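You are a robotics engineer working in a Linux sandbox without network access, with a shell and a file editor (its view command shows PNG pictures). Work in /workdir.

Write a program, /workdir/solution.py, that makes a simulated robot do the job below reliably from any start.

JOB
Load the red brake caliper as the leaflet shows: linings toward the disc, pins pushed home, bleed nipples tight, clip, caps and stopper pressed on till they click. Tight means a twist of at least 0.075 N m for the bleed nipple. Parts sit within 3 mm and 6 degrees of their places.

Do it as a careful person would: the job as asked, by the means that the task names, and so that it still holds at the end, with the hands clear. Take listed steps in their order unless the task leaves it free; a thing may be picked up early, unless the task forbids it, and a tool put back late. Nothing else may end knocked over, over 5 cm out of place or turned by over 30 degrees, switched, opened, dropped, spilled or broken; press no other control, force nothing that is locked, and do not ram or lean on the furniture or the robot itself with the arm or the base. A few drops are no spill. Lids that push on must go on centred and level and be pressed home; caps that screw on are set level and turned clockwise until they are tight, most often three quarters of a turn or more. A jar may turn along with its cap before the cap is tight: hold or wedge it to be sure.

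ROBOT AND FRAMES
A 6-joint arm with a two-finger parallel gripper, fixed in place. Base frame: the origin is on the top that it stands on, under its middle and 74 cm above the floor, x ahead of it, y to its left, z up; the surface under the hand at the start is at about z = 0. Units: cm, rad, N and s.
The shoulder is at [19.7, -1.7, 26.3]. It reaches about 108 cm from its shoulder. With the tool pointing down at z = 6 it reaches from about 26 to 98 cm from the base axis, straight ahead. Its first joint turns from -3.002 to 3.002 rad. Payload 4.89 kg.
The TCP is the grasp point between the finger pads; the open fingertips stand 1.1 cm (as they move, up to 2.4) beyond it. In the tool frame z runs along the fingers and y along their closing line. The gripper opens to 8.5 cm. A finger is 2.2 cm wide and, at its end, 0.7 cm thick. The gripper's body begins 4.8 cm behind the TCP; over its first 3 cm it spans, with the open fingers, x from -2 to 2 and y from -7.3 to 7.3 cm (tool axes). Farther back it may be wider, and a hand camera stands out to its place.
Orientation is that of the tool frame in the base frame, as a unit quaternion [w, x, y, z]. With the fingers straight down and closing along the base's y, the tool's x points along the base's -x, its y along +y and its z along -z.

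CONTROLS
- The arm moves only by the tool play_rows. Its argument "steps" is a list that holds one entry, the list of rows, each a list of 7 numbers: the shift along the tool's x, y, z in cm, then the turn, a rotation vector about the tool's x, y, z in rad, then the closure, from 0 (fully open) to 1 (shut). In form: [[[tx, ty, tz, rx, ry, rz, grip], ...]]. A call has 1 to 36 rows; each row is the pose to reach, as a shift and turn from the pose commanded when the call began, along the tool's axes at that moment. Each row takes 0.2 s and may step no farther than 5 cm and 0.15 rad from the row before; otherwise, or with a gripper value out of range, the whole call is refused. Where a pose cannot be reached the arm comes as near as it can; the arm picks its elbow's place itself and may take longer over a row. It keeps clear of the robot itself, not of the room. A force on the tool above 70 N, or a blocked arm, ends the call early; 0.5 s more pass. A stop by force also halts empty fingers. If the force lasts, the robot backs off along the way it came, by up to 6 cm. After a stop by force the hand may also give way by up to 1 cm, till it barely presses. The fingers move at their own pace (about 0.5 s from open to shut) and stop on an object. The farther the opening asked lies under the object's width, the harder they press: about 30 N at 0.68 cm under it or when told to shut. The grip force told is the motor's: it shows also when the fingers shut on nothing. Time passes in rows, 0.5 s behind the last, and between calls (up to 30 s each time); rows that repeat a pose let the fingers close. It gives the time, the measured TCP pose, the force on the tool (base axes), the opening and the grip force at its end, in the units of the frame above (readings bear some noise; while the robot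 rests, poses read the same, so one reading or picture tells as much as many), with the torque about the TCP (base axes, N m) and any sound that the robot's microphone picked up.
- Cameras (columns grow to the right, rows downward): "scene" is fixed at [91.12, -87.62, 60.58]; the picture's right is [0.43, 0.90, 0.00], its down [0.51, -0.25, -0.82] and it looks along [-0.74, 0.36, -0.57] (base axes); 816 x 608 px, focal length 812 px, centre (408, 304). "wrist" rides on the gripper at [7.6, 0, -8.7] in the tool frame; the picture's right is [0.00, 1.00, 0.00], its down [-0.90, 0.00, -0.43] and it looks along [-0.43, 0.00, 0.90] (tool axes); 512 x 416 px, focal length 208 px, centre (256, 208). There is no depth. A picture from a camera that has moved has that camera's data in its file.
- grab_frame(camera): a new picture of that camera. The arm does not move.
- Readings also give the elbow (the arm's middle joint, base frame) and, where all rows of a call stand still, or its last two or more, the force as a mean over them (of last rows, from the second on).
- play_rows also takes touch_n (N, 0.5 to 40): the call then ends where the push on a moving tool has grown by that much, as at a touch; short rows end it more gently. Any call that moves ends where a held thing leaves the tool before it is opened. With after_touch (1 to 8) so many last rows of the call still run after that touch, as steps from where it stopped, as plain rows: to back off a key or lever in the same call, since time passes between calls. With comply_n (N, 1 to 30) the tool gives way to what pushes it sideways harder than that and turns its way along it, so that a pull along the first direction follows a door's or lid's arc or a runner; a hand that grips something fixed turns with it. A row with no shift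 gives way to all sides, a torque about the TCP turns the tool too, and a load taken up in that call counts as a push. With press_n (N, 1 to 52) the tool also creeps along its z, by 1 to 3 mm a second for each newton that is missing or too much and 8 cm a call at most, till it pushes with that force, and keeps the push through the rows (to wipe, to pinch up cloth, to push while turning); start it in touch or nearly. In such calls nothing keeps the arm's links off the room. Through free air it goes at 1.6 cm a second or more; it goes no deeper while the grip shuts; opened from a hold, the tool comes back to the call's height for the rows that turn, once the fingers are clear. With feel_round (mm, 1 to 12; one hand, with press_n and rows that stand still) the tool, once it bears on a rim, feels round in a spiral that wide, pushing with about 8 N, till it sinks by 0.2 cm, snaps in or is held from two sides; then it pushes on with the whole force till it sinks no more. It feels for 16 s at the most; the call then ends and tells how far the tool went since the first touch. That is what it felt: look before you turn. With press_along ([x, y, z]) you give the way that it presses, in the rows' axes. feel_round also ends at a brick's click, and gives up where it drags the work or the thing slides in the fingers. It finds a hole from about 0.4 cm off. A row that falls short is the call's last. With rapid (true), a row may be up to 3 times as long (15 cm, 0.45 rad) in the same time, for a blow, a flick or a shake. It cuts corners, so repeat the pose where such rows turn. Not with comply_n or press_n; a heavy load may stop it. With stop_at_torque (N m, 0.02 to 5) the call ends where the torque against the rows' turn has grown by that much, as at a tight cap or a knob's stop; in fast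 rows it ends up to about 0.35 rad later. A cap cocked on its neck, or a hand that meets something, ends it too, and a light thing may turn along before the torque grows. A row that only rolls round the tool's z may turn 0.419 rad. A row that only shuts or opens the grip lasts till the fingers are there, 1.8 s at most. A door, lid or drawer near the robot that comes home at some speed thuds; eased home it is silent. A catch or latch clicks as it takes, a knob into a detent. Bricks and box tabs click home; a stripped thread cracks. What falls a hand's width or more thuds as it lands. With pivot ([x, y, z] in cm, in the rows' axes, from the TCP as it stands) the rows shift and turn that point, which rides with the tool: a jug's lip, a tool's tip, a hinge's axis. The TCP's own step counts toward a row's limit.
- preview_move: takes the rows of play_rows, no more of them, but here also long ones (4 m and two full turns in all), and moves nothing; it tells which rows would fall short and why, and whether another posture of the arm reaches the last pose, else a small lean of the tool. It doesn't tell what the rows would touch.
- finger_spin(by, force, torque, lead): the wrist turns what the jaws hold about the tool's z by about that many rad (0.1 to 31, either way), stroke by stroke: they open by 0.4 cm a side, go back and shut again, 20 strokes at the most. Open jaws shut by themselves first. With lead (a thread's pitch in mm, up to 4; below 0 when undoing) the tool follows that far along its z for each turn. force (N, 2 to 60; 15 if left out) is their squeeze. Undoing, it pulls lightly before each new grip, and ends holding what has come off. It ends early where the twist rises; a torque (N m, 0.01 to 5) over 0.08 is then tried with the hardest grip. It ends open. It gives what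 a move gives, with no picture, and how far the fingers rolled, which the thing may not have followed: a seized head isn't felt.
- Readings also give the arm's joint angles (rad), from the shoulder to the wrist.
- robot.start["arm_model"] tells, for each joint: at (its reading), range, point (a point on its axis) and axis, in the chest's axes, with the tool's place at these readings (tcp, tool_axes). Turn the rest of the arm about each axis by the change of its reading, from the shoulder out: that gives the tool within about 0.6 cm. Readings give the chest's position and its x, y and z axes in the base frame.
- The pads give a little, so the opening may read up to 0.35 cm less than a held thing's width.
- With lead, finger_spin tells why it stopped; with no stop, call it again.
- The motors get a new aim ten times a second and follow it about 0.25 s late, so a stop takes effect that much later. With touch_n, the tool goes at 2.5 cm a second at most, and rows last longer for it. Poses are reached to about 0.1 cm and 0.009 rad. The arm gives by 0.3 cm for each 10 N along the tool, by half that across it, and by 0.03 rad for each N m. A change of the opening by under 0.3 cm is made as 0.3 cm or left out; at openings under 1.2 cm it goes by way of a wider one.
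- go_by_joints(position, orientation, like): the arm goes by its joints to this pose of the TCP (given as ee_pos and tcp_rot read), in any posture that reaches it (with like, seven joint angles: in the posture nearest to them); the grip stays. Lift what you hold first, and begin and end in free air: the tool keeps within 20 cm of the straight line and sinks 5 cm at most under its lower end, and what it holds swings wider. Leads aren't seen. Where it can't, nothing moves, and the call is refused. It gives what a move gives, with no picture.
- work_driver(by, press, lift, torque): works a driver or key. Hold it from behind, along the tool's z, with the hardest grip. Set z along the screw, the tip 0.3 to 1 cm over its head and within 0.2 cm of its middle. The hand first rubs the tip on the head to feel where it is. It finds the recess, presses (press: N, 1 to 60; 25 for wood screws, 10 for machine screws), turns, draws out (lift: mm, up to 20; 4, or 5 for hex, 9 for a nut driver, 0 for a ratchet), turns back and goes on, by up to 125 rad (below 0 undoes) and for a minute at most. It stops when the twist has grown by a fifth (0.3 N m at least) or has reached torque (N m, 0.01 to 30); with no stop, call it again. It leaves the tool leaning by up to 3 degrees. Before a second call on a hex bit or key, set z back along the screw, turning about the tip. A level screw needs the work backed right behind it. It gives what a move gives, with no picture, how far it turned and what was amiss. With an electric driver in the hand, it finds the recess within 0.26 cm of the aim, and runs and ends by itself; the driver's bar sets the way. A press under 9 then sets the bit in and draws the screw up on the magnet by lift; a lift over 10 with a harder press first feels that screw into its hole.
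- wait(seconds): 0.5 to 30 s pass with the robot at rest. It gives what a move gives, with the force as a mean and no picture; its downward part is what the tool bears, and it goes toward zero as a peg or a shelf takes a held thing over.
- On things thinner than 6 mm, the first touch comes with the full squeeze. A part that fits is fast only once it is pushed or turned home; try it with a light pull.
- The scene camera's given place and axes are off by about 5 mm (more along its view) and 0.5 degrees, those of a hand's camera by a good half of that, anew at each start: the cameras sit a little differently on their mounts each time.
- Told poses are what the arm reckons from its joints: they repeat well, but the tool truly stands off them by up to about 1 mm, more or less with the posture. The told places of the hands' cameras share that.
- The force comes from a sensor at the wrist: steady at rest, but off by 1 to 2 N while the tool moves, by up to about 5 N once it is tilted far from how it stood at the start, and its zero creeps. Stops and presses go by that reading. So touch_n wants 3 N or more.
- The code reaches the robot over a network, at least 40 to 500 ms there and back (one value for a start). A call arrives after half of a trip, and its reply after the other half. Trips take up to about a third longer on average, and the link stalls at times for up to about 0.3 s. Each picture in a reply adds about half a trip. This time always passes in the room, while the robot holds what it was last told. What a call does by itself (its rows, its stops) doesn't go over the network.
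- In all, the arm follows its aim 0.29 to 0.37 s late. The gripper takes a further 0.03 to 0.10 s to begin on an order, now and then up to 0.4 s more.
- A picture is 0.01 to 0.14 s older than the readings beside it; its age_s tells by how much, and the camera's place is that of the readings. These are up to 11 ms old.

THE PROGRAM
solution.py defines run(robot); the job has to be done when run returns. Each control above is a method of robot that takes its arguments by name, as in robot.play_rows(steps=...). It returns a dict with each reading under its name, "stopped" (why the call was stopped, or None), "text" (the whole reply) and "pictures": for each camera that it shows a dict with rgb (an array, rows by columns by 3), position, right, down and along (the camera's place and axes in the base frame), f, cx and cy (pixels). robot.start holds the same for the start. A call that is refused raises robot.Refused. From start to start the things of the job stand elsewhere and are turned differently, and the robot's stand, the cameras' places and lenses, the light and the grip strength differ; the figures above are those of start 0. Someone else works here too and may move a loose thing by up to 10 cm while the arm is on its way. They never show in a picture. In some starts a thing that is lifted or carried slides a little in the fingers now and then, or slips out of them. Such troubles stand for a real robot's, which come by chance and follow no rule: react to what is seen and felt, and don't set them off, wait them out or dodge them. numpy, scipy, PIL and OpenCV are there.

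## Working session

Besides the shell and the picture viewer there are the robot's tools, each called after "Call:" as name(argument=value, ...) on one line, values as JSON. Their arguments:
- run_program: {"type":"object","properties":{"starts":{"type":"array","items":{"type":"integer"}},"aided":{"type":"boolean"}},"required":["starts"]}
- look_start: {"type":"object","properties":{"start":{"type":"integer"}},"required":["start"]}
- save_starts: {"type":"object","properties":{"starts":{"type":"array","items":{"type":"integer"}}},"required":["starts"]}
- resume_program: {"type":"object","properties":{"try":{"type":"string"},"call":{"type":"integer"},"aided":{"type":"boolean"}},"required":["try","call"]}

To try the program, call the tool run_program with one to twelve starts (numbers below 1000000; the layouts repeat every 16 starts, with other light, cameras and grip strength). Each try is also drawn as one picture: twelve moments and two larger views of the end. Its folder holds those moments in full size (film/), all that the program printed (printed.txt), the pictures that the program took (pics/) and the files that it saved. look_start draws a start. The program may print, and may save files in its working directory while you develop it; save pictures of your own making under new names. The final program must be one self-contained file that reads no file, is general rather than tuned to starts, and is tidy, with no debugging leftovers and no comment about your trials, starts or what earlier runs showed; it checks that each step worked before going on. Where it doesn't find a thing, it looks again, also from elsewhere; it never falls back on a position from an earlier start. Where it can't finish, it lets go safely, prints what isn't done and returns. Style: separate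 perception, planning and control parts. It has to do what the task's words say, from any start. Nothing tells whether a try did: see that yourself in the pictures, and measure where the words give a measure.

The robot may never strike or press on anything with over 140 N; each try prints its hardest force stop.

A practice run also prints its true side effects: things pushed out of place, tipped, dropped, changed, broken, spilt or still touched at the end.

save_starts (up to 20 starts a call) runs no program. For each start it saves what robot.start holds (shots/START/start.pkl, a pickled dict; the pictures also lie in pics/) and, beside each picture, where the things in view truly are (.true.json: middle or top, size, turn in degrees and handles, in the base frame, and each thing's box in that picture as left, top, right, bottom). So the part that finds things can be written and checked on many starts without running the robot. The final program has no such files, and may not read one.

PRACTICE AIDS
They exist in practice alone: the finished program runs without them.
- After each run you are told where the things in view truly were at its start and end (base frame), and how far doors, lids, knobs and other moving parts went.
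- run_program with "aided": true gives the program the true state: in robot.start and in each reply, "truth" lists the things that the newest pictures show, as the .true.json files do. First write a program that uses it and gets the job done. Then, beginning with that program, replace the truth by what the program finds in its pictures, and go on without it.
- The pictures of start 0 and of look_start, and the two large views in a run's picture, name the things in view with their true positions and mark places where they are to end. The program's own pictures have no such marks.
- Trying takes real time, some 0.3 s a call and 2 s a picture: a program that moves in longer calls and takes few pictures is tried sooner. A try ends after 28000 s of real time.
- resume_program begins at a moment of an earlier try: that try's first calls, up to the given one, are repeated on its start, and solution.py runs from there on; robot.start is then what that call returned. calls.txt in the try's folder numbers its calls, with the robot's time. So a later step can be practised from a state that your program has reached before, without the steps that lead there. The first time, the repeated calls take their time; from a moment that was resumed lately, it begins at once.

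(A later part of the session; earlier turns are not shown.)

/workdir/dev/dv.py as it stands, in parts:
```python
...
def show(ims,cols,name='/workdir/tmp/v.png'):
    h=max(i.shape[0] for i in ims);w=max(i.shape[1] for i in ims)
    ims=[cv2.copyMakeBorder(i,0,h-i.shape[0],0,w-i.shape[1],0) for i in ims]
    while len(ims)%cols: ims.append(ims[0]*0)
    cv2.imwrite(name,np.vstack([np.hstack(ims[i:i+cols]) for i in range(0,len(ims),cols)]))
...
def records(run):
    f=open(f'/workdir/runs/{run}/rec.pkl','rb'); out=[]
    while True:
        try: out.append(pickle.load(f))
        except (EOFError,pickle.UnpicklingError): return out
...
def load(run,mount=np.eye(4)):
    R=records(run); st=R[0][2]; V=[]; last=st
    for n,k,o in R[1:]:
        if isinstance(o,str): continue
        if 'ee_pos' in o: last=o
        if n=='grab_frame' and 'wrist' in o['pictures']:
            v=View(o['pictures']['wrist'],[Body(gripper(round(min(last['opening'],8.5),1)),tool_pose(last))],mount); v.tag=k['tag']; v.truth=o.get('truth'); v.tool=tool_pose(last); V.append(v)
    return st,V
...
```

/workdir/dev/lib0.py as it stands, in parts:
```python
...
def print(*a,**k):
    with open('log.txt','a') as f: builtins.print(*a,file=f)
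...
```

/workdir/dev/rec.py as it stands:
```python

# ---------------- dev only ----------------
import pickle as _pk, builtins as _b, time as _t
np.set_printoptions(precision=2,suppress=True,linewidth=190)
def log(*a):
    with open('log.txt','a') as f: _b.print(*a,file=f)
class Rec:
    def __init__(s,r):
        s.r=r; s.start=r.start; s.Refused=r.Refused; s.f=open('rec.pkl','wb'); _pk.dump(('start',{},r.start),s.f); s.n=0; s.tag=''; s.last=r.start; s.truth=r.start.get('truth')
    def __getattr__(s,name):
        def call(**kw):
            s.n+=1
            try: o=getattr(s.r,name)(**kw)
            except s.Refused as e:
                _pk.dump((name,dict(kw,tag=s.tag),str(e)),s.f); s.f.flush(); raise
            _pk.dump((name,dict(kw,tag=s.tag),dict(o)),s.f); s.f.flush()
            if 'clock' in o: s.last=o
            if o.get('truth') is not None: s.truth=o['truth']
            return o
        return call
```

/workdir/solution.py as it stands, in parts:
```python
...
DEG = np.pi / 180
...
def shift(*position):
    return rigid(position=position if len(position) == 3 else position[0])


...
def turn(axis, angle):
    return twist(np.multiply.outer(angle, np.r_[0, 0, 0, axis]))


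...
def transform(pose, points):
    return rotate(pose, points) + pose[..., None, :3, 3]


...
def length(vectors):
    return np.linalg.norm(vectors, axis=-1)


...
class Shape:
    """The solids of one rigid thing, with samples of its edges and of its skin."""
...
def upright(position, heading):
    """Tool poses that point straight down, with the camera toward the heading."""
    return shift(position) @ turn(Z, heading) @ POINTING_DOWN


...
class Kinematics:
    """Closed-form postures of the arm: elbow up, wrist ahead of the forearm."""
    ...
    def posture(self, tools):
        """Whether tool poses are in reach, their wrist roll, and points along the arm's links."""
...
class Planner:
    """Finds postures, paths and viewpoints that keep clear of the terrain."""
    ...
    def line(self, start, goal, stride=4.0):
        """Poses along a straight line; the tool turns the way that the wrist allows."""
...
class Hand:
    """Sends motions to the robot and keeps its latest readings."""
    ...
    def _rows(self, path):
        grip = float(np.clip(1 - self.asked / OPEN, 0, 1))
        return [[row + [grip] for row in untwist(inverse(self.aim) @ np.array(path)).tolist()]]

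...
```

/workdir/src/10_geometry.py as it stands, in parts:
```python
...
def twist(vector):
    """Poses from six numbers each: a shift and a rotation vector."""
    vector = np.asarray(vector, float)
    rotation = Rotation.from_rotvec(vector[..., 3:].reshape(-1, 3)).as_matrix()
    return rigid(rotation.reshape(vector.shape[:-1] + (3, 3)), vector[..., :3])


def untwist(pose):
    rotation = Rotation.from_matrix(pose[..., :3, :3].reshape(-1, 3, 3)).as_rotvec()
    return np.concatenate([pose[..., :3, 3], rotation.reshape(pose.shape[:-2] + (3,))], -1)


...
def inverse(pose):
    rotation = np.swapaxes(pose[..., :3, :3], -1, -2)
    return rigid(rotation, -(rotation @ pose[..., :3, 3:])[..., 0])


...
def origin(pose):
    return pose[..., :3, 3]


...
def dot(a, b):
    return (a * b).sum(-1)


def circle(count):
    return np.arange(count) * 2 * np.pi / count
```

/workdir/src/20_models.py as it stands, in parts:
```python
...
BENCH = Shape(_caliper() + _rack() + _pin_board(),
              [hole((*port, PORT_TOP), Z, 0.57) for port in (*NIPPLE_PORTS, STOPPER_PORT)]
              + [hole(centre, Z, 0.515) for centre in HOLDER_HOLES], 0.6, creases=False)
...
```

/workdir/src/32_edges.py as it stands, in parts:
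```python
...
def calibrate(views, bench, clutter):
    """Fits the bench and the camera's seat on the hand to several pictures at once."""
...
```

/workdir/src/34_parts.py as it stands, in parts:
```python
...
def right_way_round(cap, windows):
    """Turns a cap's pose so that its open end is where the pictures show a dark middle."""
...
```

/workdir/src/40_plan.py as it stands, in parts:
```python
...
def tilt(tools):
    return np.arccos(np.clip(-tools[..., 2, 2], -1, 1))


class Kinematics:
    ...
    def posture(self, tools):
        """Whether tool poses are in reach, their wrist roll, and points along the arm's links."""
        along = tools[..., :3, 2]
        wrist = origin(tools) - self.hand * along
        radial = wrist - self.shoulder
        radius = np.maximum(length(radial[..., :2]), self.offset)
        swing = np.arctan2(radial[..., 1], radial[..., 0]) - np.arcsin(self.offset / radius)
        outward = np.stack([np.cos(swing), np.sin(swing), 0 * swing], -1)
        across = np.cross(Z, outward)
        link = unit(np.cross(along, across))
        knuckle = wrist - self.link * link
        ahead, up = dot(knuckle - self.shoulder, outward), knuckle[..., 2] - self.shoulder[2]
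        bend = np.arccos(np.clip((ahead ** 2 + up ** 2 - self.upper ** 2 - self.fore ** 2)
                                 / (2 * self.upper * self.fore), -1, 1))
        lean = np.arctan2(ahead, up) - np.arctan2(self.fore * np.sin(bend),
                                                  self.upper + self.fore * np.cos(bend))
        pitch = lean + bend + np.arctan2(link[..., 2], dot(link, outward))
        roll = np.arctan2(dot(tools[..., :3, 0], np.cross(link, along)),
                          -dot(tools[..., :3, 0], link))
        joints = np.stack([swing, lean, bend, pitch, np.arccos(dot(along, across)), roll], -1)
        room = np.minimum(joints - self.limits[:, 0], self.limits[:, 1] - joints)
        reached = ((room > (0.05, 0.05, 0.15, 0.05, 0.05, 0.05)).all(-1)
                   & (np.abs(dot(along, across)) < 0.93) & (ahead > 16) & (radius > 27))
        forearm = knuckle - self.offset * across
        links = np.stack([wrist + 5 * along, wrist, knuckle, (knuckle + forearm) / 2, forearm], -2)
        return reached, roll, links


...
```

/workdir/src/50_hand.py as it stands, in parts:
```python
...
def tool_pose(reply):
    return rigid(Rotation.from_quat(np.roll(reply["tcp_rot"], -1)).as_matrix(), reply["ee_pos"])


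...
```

```bash
cd /workdir
cat > dev/e8.py <<'E'
def run(robot):
    robot=Rec(robot); hand=Hand(robot); arm=Kinematics(robot.start); sg=np.sign(hand.pose[1,3])
    rng=np.random.default_rng(int(abs(hand.pose[0,3])*1000)); out=[]
    B=shift(25,-58,0)@turn(Z,135*DEG) if sg<0 else shift(25.8,rng.uniform(57,72),0)@turn(Z,-90*DEG)
    while len(out)<260:
        p=transform(B,np.array([[rng.uniform(-28,35),rng.uniform(-22,18),rng.choice([2,2,8,15,30])]]))[0]
        a=rng.uniform(0,7); t=shift(p)@turn(np.array([np.cos(a),np.sin(a),0]),rng.choice([0,20,35,45,60])*DEG)@upright((0,0,0),rng.uniform(0,7))
        if not arm.posture(t)[0]: continue
        if length(p[:2]-(-8,-17))>45 and length(p[:2])<85 and rng.random()<.7: continue
        path=Planner.line(type('P',(),{'arm':arm}),hand.pose,shift(0,0,max(0,20-p[2]))@t,10)
        path=np.r_[path[::-1][::2][::-1],[t]]
        try: o=robot.preview_move(steps=hand._rows(path))
        except robot.Refused as e: log(e); continue
        out.append((path,o.get('would fall short')))
    _pk.dump(out,open('prev.pkl','wb'))
E
cat src/*.py dev/rec.py dev/e8.py > solution.py
```

```text
(no output)
```

Call:
run_program(starts=[32,33,37,38], aided=true)

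```text
start 32: the program ran to its end; ended at 44 s after 260 calls; force stops 0; side effects: none; picture: runs/016_start32/film.png
truly, at the start (base frame, cm): caliper pad middle [45.1, -75.8, 4.0], turned 135.0 degrees; pad shim middle [38.2, -82.7, 4.6], turned 135.0 degrees; pad pin middle [11.5, -57.0, 2.3], turned 135.0 degrees; caliper pad middle [41.8, -79.2, 4.0], turned 135.0 degrees; pad shim middle [35.2, -85.7, 4.6], turned 135.0 degrees; pad pin middle [14.0, -59.5, 2.3], turned 135.0 degrees; spring clip middle [10.3, -40.4, 0.9], turned 180.0 degrees; bleed nipple middle [14.5, -43.9, 0.7], turned -171.0 degrees; bleed nipple middle [4.9, -47.2, 0.7], turned 9.0 degrees; dust cap middle [28.8, -55.9, 1.4], turned 43.0 degrees; dust cap middle [17.0, -73.7, 0.8], turned -71.0 degrees; port stopper middle [13.5, -69.9, 0.9], turned -40.0 degrees
truly, at the end (base frame, cm): caliper pad middle [45.1, -75.8, 4.0], turned 135.0 degrees; pad shim middle [38.2, -82.7, 4.6], turned 135.0 degrees; pad pin middle [11.5, -57.0, 2.3], turned 135.0 degrees; caliper pad middle [41.8, -79.2, 4.0], turned 135.0 degrees; pad shim middle [35.2, -85.7, 4.6], turned 135.0 degrees; pad pin middle [14.0, -59.5, 2.3], turned 135.0 degrees; spring clip middle [10.3, -40.4, 0.9], turned 180.0 degrees; bleed nipple middle [14.5, -43.9, 0.7], turned -171.0 degrees; bleed nipple middle [4.9, -47.2, 0.7], turned 9.0 degrees; dust cap middle [28.8, -55.9, 1.4], turned 43.0 degrees; dust cap middle [17.0, -73.7, 0.8], turned -71.0 degrees; port stopper middle [13.5, -69.9, 0.9], turned -40.0 degrees

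start 33: the program ran to its end; ended at 57 s after 260 calls; force stops 0; side effects: none; picture: runs/016_start33/film.png
truly, at the start (base frame, cm): caliper pad middle [21.7, 85.5, 4.0], turned -90.0 degrees; pad shim middle [31.5, 85.5, 4.6], turned -90.0 degrees; pad pin middle [32.2, 48.4, 2.3], turned -90.0 degrees; caliper pad middle [26.5, 85.5, 4.0], turned -90.0 degrees; pad shim middle [35.7, 85.5, 4.6], turned -90.0 degrees; pad pin middle [32.2, 52.0, 2.3], turned -90.0 degrees; spring clip middle [13.3, 50.6, 0.9], turned -117.0 degrees; bleed nipple middle [23.2, 55.5, 0.8], turned -13.0 degrees; bleed nipple middle [23.2, 39.6, 0.7], turned -147.0 degrees; dust cap middle [30.3, 36.5, 0.8], turned 171.0 degrees; dust cap middle [19.4, 78.6, 0.8], turned -58.0 degrees; port stopper middle [25.0, 77.7, 0.9], turned -96.0 degrees
truly, at the end (base frame, cm): caliper pad middle [21.7, 85.5, 4.0], turned -90.0 degrees; pad shim middle [31.5, 85.5, 4.6], turned -90.0 degrees; pad pin middle [32.2, 48.4, 2.3], turned -90.0 degrees; caliper pad middle [26.5, 85.5, 4.0], turned -90.0 degrees; pad shim middle [35.7, 85.5, 4.6], turned -90.0 degrees; pad pin middle [32.2, 52.0, 2.3], turned -90.0 degrees; spring clip middle [13.3, 50.6, 0.9], turned -117.0 degrees; bleed nipple middle [23.2, 55.5, 0.8], turned -13.0 degrees; bleed nipple middle [23.2, 39.6, 0.7], turned -147.0 degrees; dust cap middle [30.3, 36.5, 0.8], turned 171.0 degrees; dust cap middle [19.4, 78.6, 0.8], turned -58.0 degrees; port stopper middle [25.0, 77.7, 0.9], turned -96.0 degrees

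start 37: the program ran to its end; ended at 14 s after 260 calls; force stops 0; side effects: none; picture: runs/016_start37/film.png
truly, at the start (base frame, cm): caliper pad middle [45.1, -68.7, 4.0], turned 135.0 degrees; pad shim middle [38.2, -75.7, 4.6], turned 135.0 degrees; pad pin middle [11.5, -50.0, 2.3], turned 135.0 degrees; caliper pad middle [41.8, -72.1, 4.0], turned 135.0 degrees; pad shim middle [35.2, -78.6, 4.6], turned 135.0 degrees; pad pin middle [14.0, -52.4, 2.3], turned 135.0 degrees; spring clip middle [35.8, -46.7, 0.9], turned 172.0 degrees; bleed nipple middle [42.7, -61.2, 0.7], turned -61.0 degrees; bleed nipple middle [32.1, -51.0, 1.3], turned 25.0 degrees; dust cap middle [20.2, -67.7, 0.8], turned 76.0 degrees; dust cap middle [9.6, -63.2, 0.8], turned -78.0 degrees; port stopper middle [3.0, -52.1, 0.8], turned -108.0 degrees
truly, at the end (base frame, cm): caliper pad middle [45.1, -68.7, 4.0], turned 135.0 degrees; pad shim middle [38.2, -75.7, 4.6], turned 135.0 degrees; pad pin middle [11.5, -50.0, 2.3], turned 135.0 degrees; caliper pad middle [41.8, -72.1, 4.0], turned 135.0 degrees; pad shim middle [35.2, -78.6, 4.6], turned 135.0 degrees; pad pin middle [14.0, -52.4, 2.3], turned 135.0 degrees; spring clip middle [35.8, -46.7, 0.9], turned 172.0 degrees; bleed nipple middle [42.7, -61.2, 0.7], turned -61.0 degrees; bleed nipple middle [32.1, -51.0, 1.3], turned 25.0 degrees; dust cap middle [20.2, -67.7, 0.8], turned 76.0 degrees; dust cap middle [9.6, -63.2, 0.8], turned -78.0 degrees; port stopper middle [3.0, -52.1, 0.8], turned -108.0 degrees

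start 38: the program ran to its end; ended at 57 s after 260 calls; force stops 0; side effects: none; picture: runs/016_start38/film.png
truly, at the start (base frame, cm): caliper pad middle [45.2, -68.7, 4.0], turned 135.0 degrees; pad shim middle [38.2, -75.7, 4.6], turned 135.0 degrees; pad pin middle [11.5, -49.9, 2.3], turned 135.0 degrees; caliper pad middle [41.8, -72.1, 4.0], turned 135.0 degrees; pad shim middle [35.3, -78.6, 4.6], turned 135.0 degrees; pad pin middle [14.0, -52.4, 2.3], turned 135.0 degrees; spring clip middle [25.4, -72.3, 0.9], turned 47.0 degrees; bleed nipple middle [36.4, -68.6, 0.7], turned -74.0 degrees; bleed nipple middle [8.4, -40.7, 0.7], turned -135.0 degrees; dust cap middle [19.0, -65.8, 0.8], turned -32.0 degrees; dust cap middle [-2.9, -49.2, 0.8], turned -138.0 degrees; port stopper middle [49.7, -58.2, 0.9], turned -43.0 degrees
truly, at the end (base frame, cm): caliper pad middle [45.2, -68.7, 4.0], turned 135.0 degrees; pad shim middle [38.2, -75.7, 4.6], turned 135.0 degrees; pad pin middle [11.5, -49.9, 2.3], turned 135.0 degrees; caliper pad middle [41.8, -72.1, 4.0], turned 135.0 degrees; pad shim middle [35.3, -78.6, 4.6], turned 135.0 degrees; pad pin middle [14.0, -52.4, 2.3], turned 135.0 degrees; spring clip middle [25.4, -72.3, 0.9], turned 47.0 degrees; bleed nipple middle [36.4, -68.6, 0.7], turned -74.0 degrees; bleed nipple middle [8.4, -40.7, 0.7], turned -135.0 degrees; dust cap middle [19.0, -65.8, 0.8], turned -32.0 degrees; dust cap middle [-2.9, -49.2, 0.8], turned -138.0 degrees; port stopper middle [49.7, -58.2, 0.9], turned -43.0 degrees
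```

```bash
cd /workdir/dev && cat > t_v.py <<'E'
from dv import *
import re,collections
D=[]; why=collections.Counter()
for k in(32,33,37,38):
    st=records(f'016_start{k}')[0][2]; arm=Kinematics(st)
    for path,txt in pickle.load(open(f'/workdir/runs/016_start{k}/prev.pkl','rb')):
        if txt is None: D+=[(p,0) for p in path]; continue
        m=re.search(r'\(row (\d+): ([^;)]*)',txt); r=int(m[1])-1; why[m[2]]+=1
        D+=[(p,0) for p in path[:r]]+[(path[r],1 if 'body' in m[2] else 2)]
print(why,arm.shoulder,arm.upper,arm.fore,arm.link,arm.hand,arm.offset,arm.limits.T)
P=np.array([d[0] for d in D]); L=np.array([d[1] for d in D]); ok,roll,links=arm.posture(P); pickle.dump((P,L,arm.__dict__),open('/workdir/tmp/reach.pkl','wb'))
print(len(L),np.bincount(L),np.bincount(L[ok]))
im=np.full((800,800,3),255,'u1'); f=lambda p:(int(400-p[1]*5),int(400-p[0]*5))
for l in(0,1,2):
    for q in links[ok&(L==l)]: cv2.circle(im,f(q[2]),2,[(0,200,0),(0,0,255),(255,0,0)][l],-1)
cv2.circle(im,f((-8,-17)),15,0,1); cv2.circle(im,f(arm.shoulder),15,0,1)
im2=np.full((800,800,3),255,'u1')
for l in(0,1,2):
    for q in links[ok&(L==l)]: cv2.circle(im2,(int(length(q[2,:2]-arm.shoulder[:2])*8),int(700-q[2,2]*8)),2,[(0,200,0),(0,0,255),(255,0,0)][l],-1)
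show([im,im2],2)
E
python3 t_v.py
```

```text
Counter({'joint 6 at its end (1 is at the shoulder': 200, "the arm would meet the robot's body": 132, 'joint 3 at its end (1 is at the shoulder': 6}) [ 5.97  0.   26.3 ] 42.501928402882584 39.20090391057393 10.006757630549389 24.201022657812022 13.396043622563903 [[-2.967 -1.658  0.035 -1.152 -2.967 -3.054]
 [ 2.967  1.955  2.862  4.765  2.967  3.054]]
8932 [8594  132  206] [8578  130  200]
```

View /workdir/tmp/v.png

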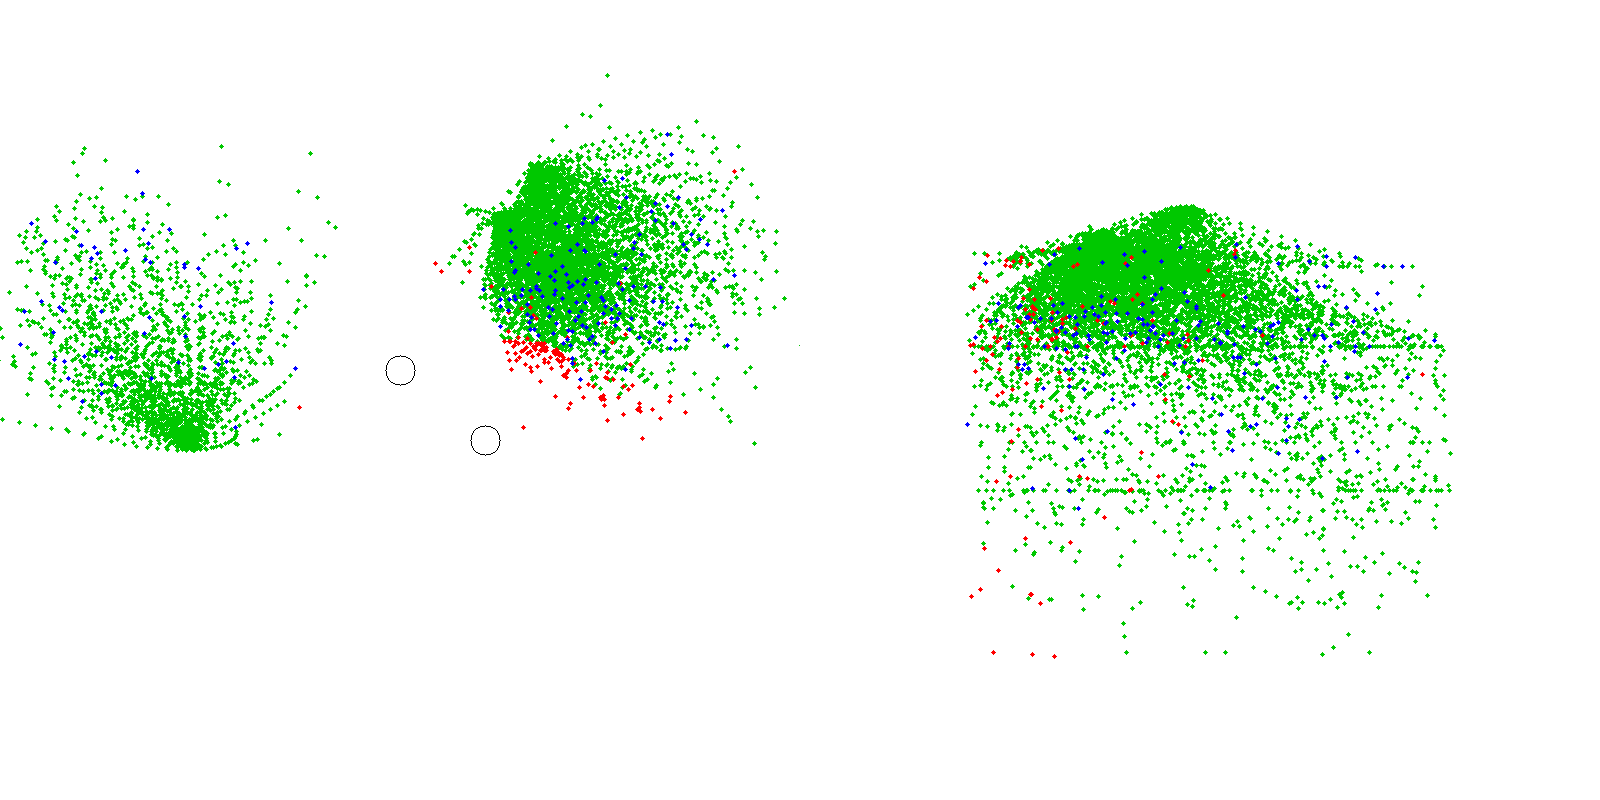

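```bash
cd /workdir && python3 - <<'E'
s=open('src/40_plan.py').read()
s=s.replace("        return reached, roll, links\n","        self.dbg=joints,outward,across,knuckle,wrist\n        return reached, roll, links\n")
open('src/40_plan.py','w').write(s)
E
cd dev; cat > t_v.py <<'E'
from dv import *
P,L,d=pickle.load(open('/workdir/tmp/reach.pkl','rb')); arm=Kinematics.__new__(Kinematics); arm.__dict__.update(d)
ok,roll,links=arm.posture(P); J,outw,acr,kn,wr=arm.dbg
i=np.nonzero(L==2)[0]; print(np.c_[roll[i-1],roll[i],J[i,3],J[i,4]][:14].round(2).T)
elbow=arm.shoulder+arm.upper*(outw*np.sin(J[:,1:2])+Z*np.cos(J[:,1:2]))
def dist(a,b,m):
    a,b=a[:,:2]-m,b[:,:2]-m; t=np.clip(-dot(a,b-a)/dot(b-a,b-a),0,1); return length(a+t[:,None]*(b-a))
best=[]
for mx in np.arange(-14,-4,1.):
  for my in np.arange(-24,-10,1.):
    d=dist(elbow,kn-arm.offset*acr,np.array([mx,my]))
    for r in np.arange(5,16,.5): best.append((((d<r)&(L==0)).sum()*.3+((d>=r)&(L==1)).sum(),mx,my,r))
best.sort(); print(best[:4]); _,mx,my,r=best[0]; d=dist(elbow,kn-arm.offset*acr,np.array([mx,my]))
k=(L==1)&(d>=r)&ok; print(((d<r)&(L==0)).sum(),k.sum()); print(np.c_[J[k],d[k],tilt(P[k])/DEG,origin(P[k])].round(2))
E
python3 t_v.py | sed 's/  */ /g'
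```

```text
[[ 1.58 1.6 1.6 2.09 1.5 1.72 0.98 1.45 1.95 1.8 1.94 1.81 1.86 -0.16]
 [ 1.78 1.81 1.81 2.32 1.7 1.96 1.14 1.64 2.2 2.03 2.18 2.03 2.1 0.04]
 [ 2.11 1.88 1.91 2.26 2.44 1.94 1.78 2.17 2.27 2.85 2.12 2.02 1.18 1.35]
 [ 1.57 0.89 1.57 2.47 1.02 1.57 1.18 1.57 1.62 1.82 1.57 2.18 1.56 1.57]]
[(np.float64(43.599999999999994), np.float64(-14.0), np.float64(-17.0), np.float64(14.0)), (np.float64(43.7), np.float64(-13.0), np.float64(-17.0), np.float64(13.0)), (np.float64(45.0), np.float64(-9.0), np.float64(-16.0), np.float64(9.5)), (np.float64(45.099999999999994), np.float64(-12.0), np.float64(-17.0), np.float64(12.0))]
62 25
[[ -1.24 0.47 2.3 1.91 2.27 -1.49 26.27 60. 12.36 -25.23 8. ]
 [ -1.66 -0.09 2.56 3.37 1.68 1.61 18.46 52. 12.69 -46.53 31.01]
 [ -1.2 1.26 2.43 4.64 2.1 1.06 27.3 60. 22.58 -39.56 2. ]
 [ -1.69 1.18 2.31 4.48 2. -1.26 19.01 60. 3.5 -49.79 2. ]
 [ -1.07 1.08 2.62 4.36 2.04 0.26 28.14 45. 26.45 -32.07 2. ]
 [ -1.66 0.94 2.42 4. 2.07 -2.35 19.61 45. 3.65 -46.37 2. ]
 [ -1.53 0.97 2.38 4.14 1.56 0.56 23.28 45. 21.78 -50.45 2. ]
 [ -1.85 0.78 2.65 4.39 2.08 -0.25 14.47 60. -4.19 -40.56 15. ]
 [ 1.25 -0.39 2.54 2.73 1.76 1.29 14.95 35. 9.46 39. 30. ]
 [ -1.84 0.27 1.88 1.34 1.31 1.25 14.72 48.39 15.76 -38.04 22.42]
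 [ -1.86 0.16 2.56 3.41 1.05 -2.24 14.33 48. 18.04 -49.18 22.5 ]
 [ -1.01 0.68 2.51 2.53 2.46 -2.11 33.49 60. 13.95 -22.61 2. ]
 [ -1.71 0.39 1.97 2.33 2.36 1.47 17.42 45. -5.03 -51.97 20. ]
 [ -1.61 0.94 2.43 3.99 2.08 -1.08 20.91 45. 5.98 -46.11 2. ]
 [ -1.4 0.87 2.57 4.04 1.73 -2.77 23.69 35. 22.37 -40.33 2. ]
 [ -1.48 0.48 1.94 2.19 2.6 1.38 21.87 60. 3.28 -52.74 20. ]
 [ -1.21 1.09 0.61 1.84 2.61 -2.46 38.08 60. 30.38 -85.1 30. ]
 [ -1.87 -0.24 2.24 1.73 1.15 0.14 14.04 28.25 19.5 -34.68 27.3 ]
 [ -1.86 -0.21 2.25 2.11 1.41 -1.09 14.25 9.96 11.63 -41.14 26.89]
 [ -1.62 0.13 2.53 2.34 1.72 1.05 19.18 20. 14.49 -26.26 8. ]
 [ -1.78 -0.12 2.06 1.16 1.51 1.5 15.97 45. 16.07 -24.09 30. ]
 [ -1.67 0.12 1.92 1.01 1.77 1.73 18.23 60. 12.23 -25.39 30. ]
 [ -1.89 1.16 2.24 4.45 1.53 0.91 15.09 60. 2.28 -56.57 2. ]
 [ -1.76 0.22 1.99 1.71 1.95 1.51 16.42 35. 3.08 -39.03 20. ]
 [ -0.96 1.02 2.6 4.18 2.15 -1.37 30.51 45. 27.65 -30.46 2. ]]
```

```bash
cd /workdir/dev; cat >> t_v.py <<'E'
print('---')
d=dist(elbow,kn-arm.offset*acr,np.array([-9,-16]))
for r in(9.5,10,10.5,11):
  for name,extra in(('none',True),('tuck',J[:,2]+.3*J[:,3]<3.3),('tuck+q5',(J[:,2]+.3*J[:,3]<3.3)&(abs(J[:,4]-1.57)<.85)&(J[:,3]>1.1))):
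    g=ok&(d>r)&extra; print(r,name,(~g&(L==0)).sum(),(g&(L==1)).sum())
k=ok&(d>10.5)&extra&(L==1); print(np.c_[J[k],d[k],tilt(P[k])/DEG,origin(P[k])].round(2))
E
python3 t_v.py | sed -n '/---/,$p' | sed 's/  */ /g'
```

```text
---
9.5 none 76 27
9.5 tuck 227 14
9.5 tuck+q5 419 10
10 none 116 21
10 tuck 263 11
10 tuck+q5 454 7
10.5 none 168 20
10.5 tuck 311 10
10.5 tuck+q5 502 6
11 none 213 20
11 tuck 352 10
11 tuck+q5 543 6
[[ -1.24 0.47 2.3 1.91 2.27 -1.49 21.36 60. 12.36 -25.23 8. ]
 [ -1.91 0.7 2.35 2.99 0.79 -1.18 11.39 45. 21.25 -47.85 2. ]
 [ -1.71 0.39 1.97 2.33 2.36 1.47 12.61 45. -5.03 -51.97 20. ]
 [ -1.62 0.13 2.53 2.34 1.72 1.05 14.23 20. 14.49 -26.26 8. ]
 [ -1.78 -0.12 2.06 1.16 1.51 1.5 11.29 45. 16.07 -24.09 30. ]
 [ -1.76 0.22 1.99 1.71 1.95 1.51 11.7 35. 3.08 -39.03 20. ]]
```

```bash
cd /workdir && sed -n 1,124p dev/lib0.py | grep -n -A42 '^class' | cut -c1-220 | head -70; cat dev/e4.py | cut -c1-250; python3 - <<'E'
import sys; sys.path.insert(0,'/workdir/dev')
from dv import *
R=records('011_start33'); aim=tool_pose(R[0][2]); last=aim
n=0
for name,k,o in R[1:]:
    if name!='play_rows': continue
    d=twist(k['steps'][0][-1][:6]); p=tool_pose(o); aim=aim@d
    n+=1
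    if n<14: print((untwist(inverse(last@d)@p)*[1,1,1,57,57,57]).round(2),(untwist(inverse(aim)@p)*[1,1,1,57,57,57]).round(2))
    last=p
E
```

```text
19:class Kin:
20-    def __init__(s,start):
21-        m=start['arm_model']; s.ix=[i for i,a in enumerate(m['axis']) if np.any(a)]
22-        s.ax=np.array([m['axis'][i] for i in s.ix],float); s.ax/=np.linalg.norm(s.ax,axis=1)[:,None]
23-        c=np.array(start['chest position']); s.pt=np.array([m['point'][i] for i in s.ix])+c
24-        s.at=np.array([m['at'][i] for i in s.ix]); s.lim=np.array([m['range'][i] for i in s.ix])
25-        s.tcp=np.array(m['tcp'])+c; s.tR=Rot.from_matrix(np.array(m['tool_axes']).T).as_matrix()
26-    def fk(s,q,full=False):
27-        R=np.eye(3);t=np.zeros(3);A=[];P=[]; Rs=Rot.from_rotvec(s.ax*(q-s.at)[:,None]).as_matrix()
28-        for Ri,a,p in zip(Rs,s.ax,s.pt):
29-            A.append(R@a);P.append(R@p+t); t=t+R@(p-Ri@p); R=R@Ri
30-        return (R@s.tcp+t,R@s.tR,np.array(A),np.array(P)) if full else (R@s.tcp+t,R@s.tR)
31-    def ik(s,p,R,q):
32-        q=np.array(q,float)
33-        for it in range(60):
34-            pp,RR,A,P=s.fk(q,True); e=np.r_[(p-pp)/30,R2rv(R@RR.T)]
35-            if np.abs(e).max()<1e-5: break
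36-            J=np.vstack([np.cross(A,pp-P).T/30,A.T]); d=np.linalg.solve(J.T@J+1e-4*np.eye(6),J.T@e); q+=d*min(1,.4/np.abs(d).max())
37-        else: return None
38-        q[5]=(q[5]+np.pi)%(2*np.pi)-np.pi
39-        return q
40-    def solve(s,p,R):
41-        base=np.arctan2(p[1],p[0]-6)-.1; R0=down(base+np.pi)
42-        q=s.ik(p,R0,[base,.4,1.6,2.,1.57,0])
43-        if q is None: q=np.array([base,.4,1.6,2.,1.57,0])
44-        z=R[:,2]; ax=np.cross([0,0,-1],z); an=np.arctan2(np.linalg.norm(ax),-z[2]); ax=ax/max(np.linalg.norm(ax),1e-9)
45-        for f in(.5,1):
46-            q2=s.ik(p,rv2R(ax*an*f)@R0,q)
47-            if q2 is not None:q=q2
48-        RR=s.fk(q)[1]; q[5]+=np.arctan2((RR.T@R)[1,0],(RR.T@R)[0,0])
49-        q=s.ik(p,R,q)
50-        return q if q is not None and np.all(q>s.lim[:,0]+.02) and np.all(q<s.lim[:,1]-.02) else None
51:class Arm:
52-    def __init__(s,robot):
53-        s.r=robot; s.take(robot.start); s.cp=s.p.copy(); s.cR=s.R.copy(); s.g=0. if robot.start['opening']>8.4 else 1.; s.shots=[]
54-        s.k=Kin(robot.start if 'arm_model' in robot.start else pickle.load(open('/workdir/shots/2/start.pkl','rb')))
55-    def take(s,o):
56-        s.o=o; s.p=np.array(o['ee_pos'],float); s.R=q2R(o['tcp_rot']); s.q=np.array(o['joint angles'])[[0,1,3,4,5,6]]; s.F=np.array(o['ft_force']); return o
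57-    def rows(s,poses,**kw):
58-        rows=[]
59-        for p,R,g in poses:
60-            rows.append([float(x) for x in (*(s.cR.T@(p-s.cp)),*R2rv(s.cR.T@R),g)])
61-        o=s.take(s.r.play_rows(steps=[rows],**kw))
62-        s.g=poses[-1][2]
63-        if o['stopped'] or 'press_n' in kw or 'comply_n' in kw: s.cp,s.cR=s.p.copy(),s.R.copy()
64-        else: s.cp,s.cR=poses[-1][0].copy(),poses[-1][1].copy()
65-        return o
66-    def play(s,P,**kw):
67-        for i in range(0,len(P),36):
68-            o=s.rows(P[i:i+36],**kw)
69-            if o['stopped']: break
70-        return o
71-    def move(s,p=None,R=None,g=None,step=4.,turn=.14,hold=0,**kw):
72-        p=s.cp if p is None else np.array(p,float); R=s.cR if R is None else R; g=s.g if g is None else g
73-        rv=R2rv(s.cR.T@R); p0,R0=s.cp.copy(),s.cR.copy()
74-        n=max(1,int(np.ceil(max(np.linalg.norm(p-p0)/step,np.linalg.norm(rv)/turn))))
75-        return s.play([(p0+(p-p0)*k/n,R0@rv2R(rv*k/n),g) for k in range(1,n+1)]+[(p,R,g)]*hold,**kw)
76-    def go(s,p,R,g=None):
77-        """straight line for the TCP, orientation by the joints"""
78-        p=np.array(p,float); g=s.g if g is None else g; q1=s.k.solve(p,R)
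79-        if q1 is None: print('UNREACHABLE',p,R[:,0],R[:,2]); return None
80-        q0=s.k.ik(s.cp,s.cR,s.q); n=max(1,int(np.ceil(np.linalg.norm(p-s.cp)/4)))
81-        while True:
82-            P=[(s.cp+(p-s.cp)*k/n,s.k.fk(q0+(q1-q0)*k/n)[1],g) for k in range(1,n)]+[(p,R,g)]
83-            RR=[s.cR]+[x[1] for x in P]
84-            if max(np.linalg.norm(R2rv(a.T@b)) for a,b in zip(RR,RR[1:]))<.145: break
85-            n+=1
86-        return s.play(P)
87-    def grip(s,w): return s.move(g=grip_for(w))
88-    def shot(s,tag='',cam='wrist'):
def run(robot):
    a=Arm(robot); b=Bench([25.8,57.01,0],-np.pi/2); Z=np.array([0,0,1.])
    def over(p,R,w,h=15):
        a.move([*a.cp[:2],max(h,a.cp[2])]); a.go([*p[:2],h],R,w if w is None else grip_for(w))
    def txt(): print('   ',[l for l in a.o['text'].split('\n') if not l.startswith(('clock','ee_pos','tcp_rot','joint','elbow','chest','ft_force','opening','gripper'))])
    # clip
    R=down(rad(136+90)); p=np.array([37.9,32,1.3+.15+2.35]); over(p,R,3); fine(a,p+2*Z,R); a.move(p,step=1); a.grip(0); rep(a,b,'clip grip'); a.move(p+3*Z)
    a.move([15,40,p[2]+3]); a.move([15,40,3],step=1,touch_n=4); a.grip(3); a.move([15,40,8]); truth(a,b,['clip'])
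    t=[t for t in robot.grab_frame(camera='wrist')['truth'] if t['name']=='spring clip'][0]; 
    R=down(rad(t['yaw'])); p=np.array([*t['centre'][:2],.9+2.35]); over(p,R,3,8); fine(a,p+2*Z,R); a.move(p,step=1); a.grip(0); rep(a,b,'clip grip')
    R=b.D(0); p=b.P(0,0,3.25+7.32); over(p,R,None); fine(a,p+1.5*Z,R); a.shot('clip'); 
    a.move(p-.3*Z,step=.3,touch_n=4); rep(a,b,'touch'); truth(a,b,['clip'])
    for k in range(6): a.move(a.cp-.2*Z); rep(a,b,'press'); 
    txt(); truth(a,b,['clip','pin']); a.move(a.cp+1.2*Z); rep(a,b,'up'); a.move(a.cp+.3*Z); rep(a,b,'pull'); a.move(a.cp-.3*Z); a.grip(2.4); a.move(a.cp+5*Z); truth(a,b,['clip','pin'])
    def lay(c,h,boss,cam,ds,name):
        d=np.array([np.cos(h),np.sin(h),0]); R=down(h,rad(45)); p=np.array([*c[:2],0])+d*ds+Z*2.55
        over(p,R,2.8); fine(a,p+2*Z,R); a.move(p,step=1,touch_n=5); rep(a,b,'at'); a.grip(0); rep(a,b,'grip'); a.shot(name); a.move(p+3*Z)
        rel=R.T@(np.array(c)-p); R2=b.D(cam,-45); p2=b.P(*boss,7.25+(1.5 if name=='nipple' else 1.2))-R2@rel
        over(p2,R2,None,16); fine(a,p2+.6*Z,R2); a.shot(name+' above'); truth(a,b,[name],near=4); rep(a,b,'above')
        a.move(p2-1.1*Z,step=.25,touch_n=4); rep(a,b,'touch'); truth(a,b,[name],near=4); a.shot(name+' in')
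        a.grip(2.6); a.move(a.cp-3*R2[:,2]); truth(a,b,[name],near=6)
    for c,h,boss,cam in(([11.4,50.5,.7],rad(89),(5.5,-3.7),-45),([37.3,53.9,.7],rad(-4),(5.5,3.7),0)):
        if h<0:
            R=down(rad(-4+180)); p=np.array([37.3,53.9,2.5]); over(p,R,2.8); a.move(p,step=2); a.grip(0); over([13,40,0],down(rad(180+89)),None); a.move([13,40,2.5],step=2); a.grip(2.8); c=[13,40,.7]; h=rad(89)
        lay(c,h,boss,cam,-1.29,'nipple')
        R=b.D(0); p=b.P(*boss,7.7+2.36); over(p,R,2.6); fine(a,p+2*Z,R); a.move(p,step=1,touch_n=4); rep(a,b,'at')
        for k in range(4):
            a.take(robot.finger_spin(by=3.2,force=15,torque=.1,lead=1.)); rep(a,b,'spin'); txt(); truth(a,b,['nipple'],near=4)
        a.cp,a.cR=a.p.copy(),a.R.copy(); a.g=grip_for(2.6); a.move(a.cp+5*Z)
    for c,boss in(([39.6,59.5],(5.5,-3.7)),([41.3,50.8],(5.5,3.7))):
        R=b.D(-90); p=np.array([*c,.4+2.36]); over(p,R,2.6); fine(a,p+2*Z,R); a.move(p,step=1); a.grip(0); rep(a,b,'cap grip')
        R=b.D(0); p=b.P(*boss,9.4+2.76); over(p,R,None); fine(a,p+.6*Z,R); a.shot('cap'); a.move(p-1.3*Z,step=.25,touch_n=4); rep(a,b,'touch'); truth(a,b,['cap','nipple'],near=3)
        for k in range(5): a.move(a.cp-.2*Z); rep(a,b,'press')
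        a.move(a.cp+1.*Z); rep(a,b,'up'); a.move(a.cp+.2*Z); rep(a,b,'pull'); a.move(a.cp-.2*Z); a.grip(2.4); a.move(a.cp+4*Z); truth(a,b,['cap','nipple'],near=3)
    lay([22.6,26.4,.85],rad(6),(-5.5,-3.7),-90,-1.6,'stopper')
    R=b.D(-90); p=b.P(-5.5,-3.7,9.6+2.4); over(p,R,0); a.move(p); a.move(p-1.5*Z,step=.25,touch_n=4); rep(a,b,'touch')
    for k in range(5): a.move(a.cp-.2*Z); rep(a,b,'press')
    a.move(a.cp+5*Z); truth(a,b,['stopper']); a.grip(8.5); a.view(b.P(0,0,7),17,b.yaw+rad(-90),-.3,'done',via=14)
    a.save()
[-0.04 -0.02 -0.01  0.14  0.07 -0.09] [-0.04 -0.02 -0.01  0.14  0.07 -0.09]
[ 0.07  0.05 -0.01 -0.05 -0.1  -0.1 ] [ 0.01  0.03 -0.    0.06 -0.12 -0.23]
[-0.02  0.03  0.04  0.15  0.05  0.21] [-0.03  0.04  0.04  0.2   0.02 -0.06]
[ 0.12  0.02  0.08 -0.28 -0.04 -0.3 ] [ 0.06  0.05  0.09 -0.1  -0.02 -0.2 ]
[ 0.01 -0.09 -0.05  0.01  0.22  0.08] [-0.   -0.01  0.03 -0.01  0.04 -0.06]
[ 0.05 -0.01 -0.01 -0.17 -0.08 -0.19] [ 0.03 -0.02  0.02 -0.16 -0.07 -0.27]
[-0.05  0.   -0.07  0.3   0.3   0.36] [-0.   -0.01 -0.06  0.09  0.09  0.25]
[ 0.01 -0.01  0.11 -0.11 -0.03 -0.02] [0.02 0.04 0.01 0.02 0.06 0.21]
[ 0.03  0.04 -0.04  0.   -0.11 -0.23] [ 0.01  0.07 -0.01  0.05 -0.07 -0.02]
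[-0.08 -0.1  -0.01 -0.1   0.06  0.1 ] [-0.02 -0.07 -0.01 -0.14 -0.02  0.08]
[-0.01  0.03  0.03  0.25 -0.02  0.  ] [-0.03 -0.05  0.03  0.12 -0.03  0.08]
[ 0.01 -0.05  0.01  0.11  0.23 -0.23] [-0.04  0.02  0.04  0.03  0.14 -0.14]
[-0.01 -0.04  0.01 -0.11 -0.23  0.34] [-0.05 -0.04  0.03 -0.09 -0.09  0.2 ]
```

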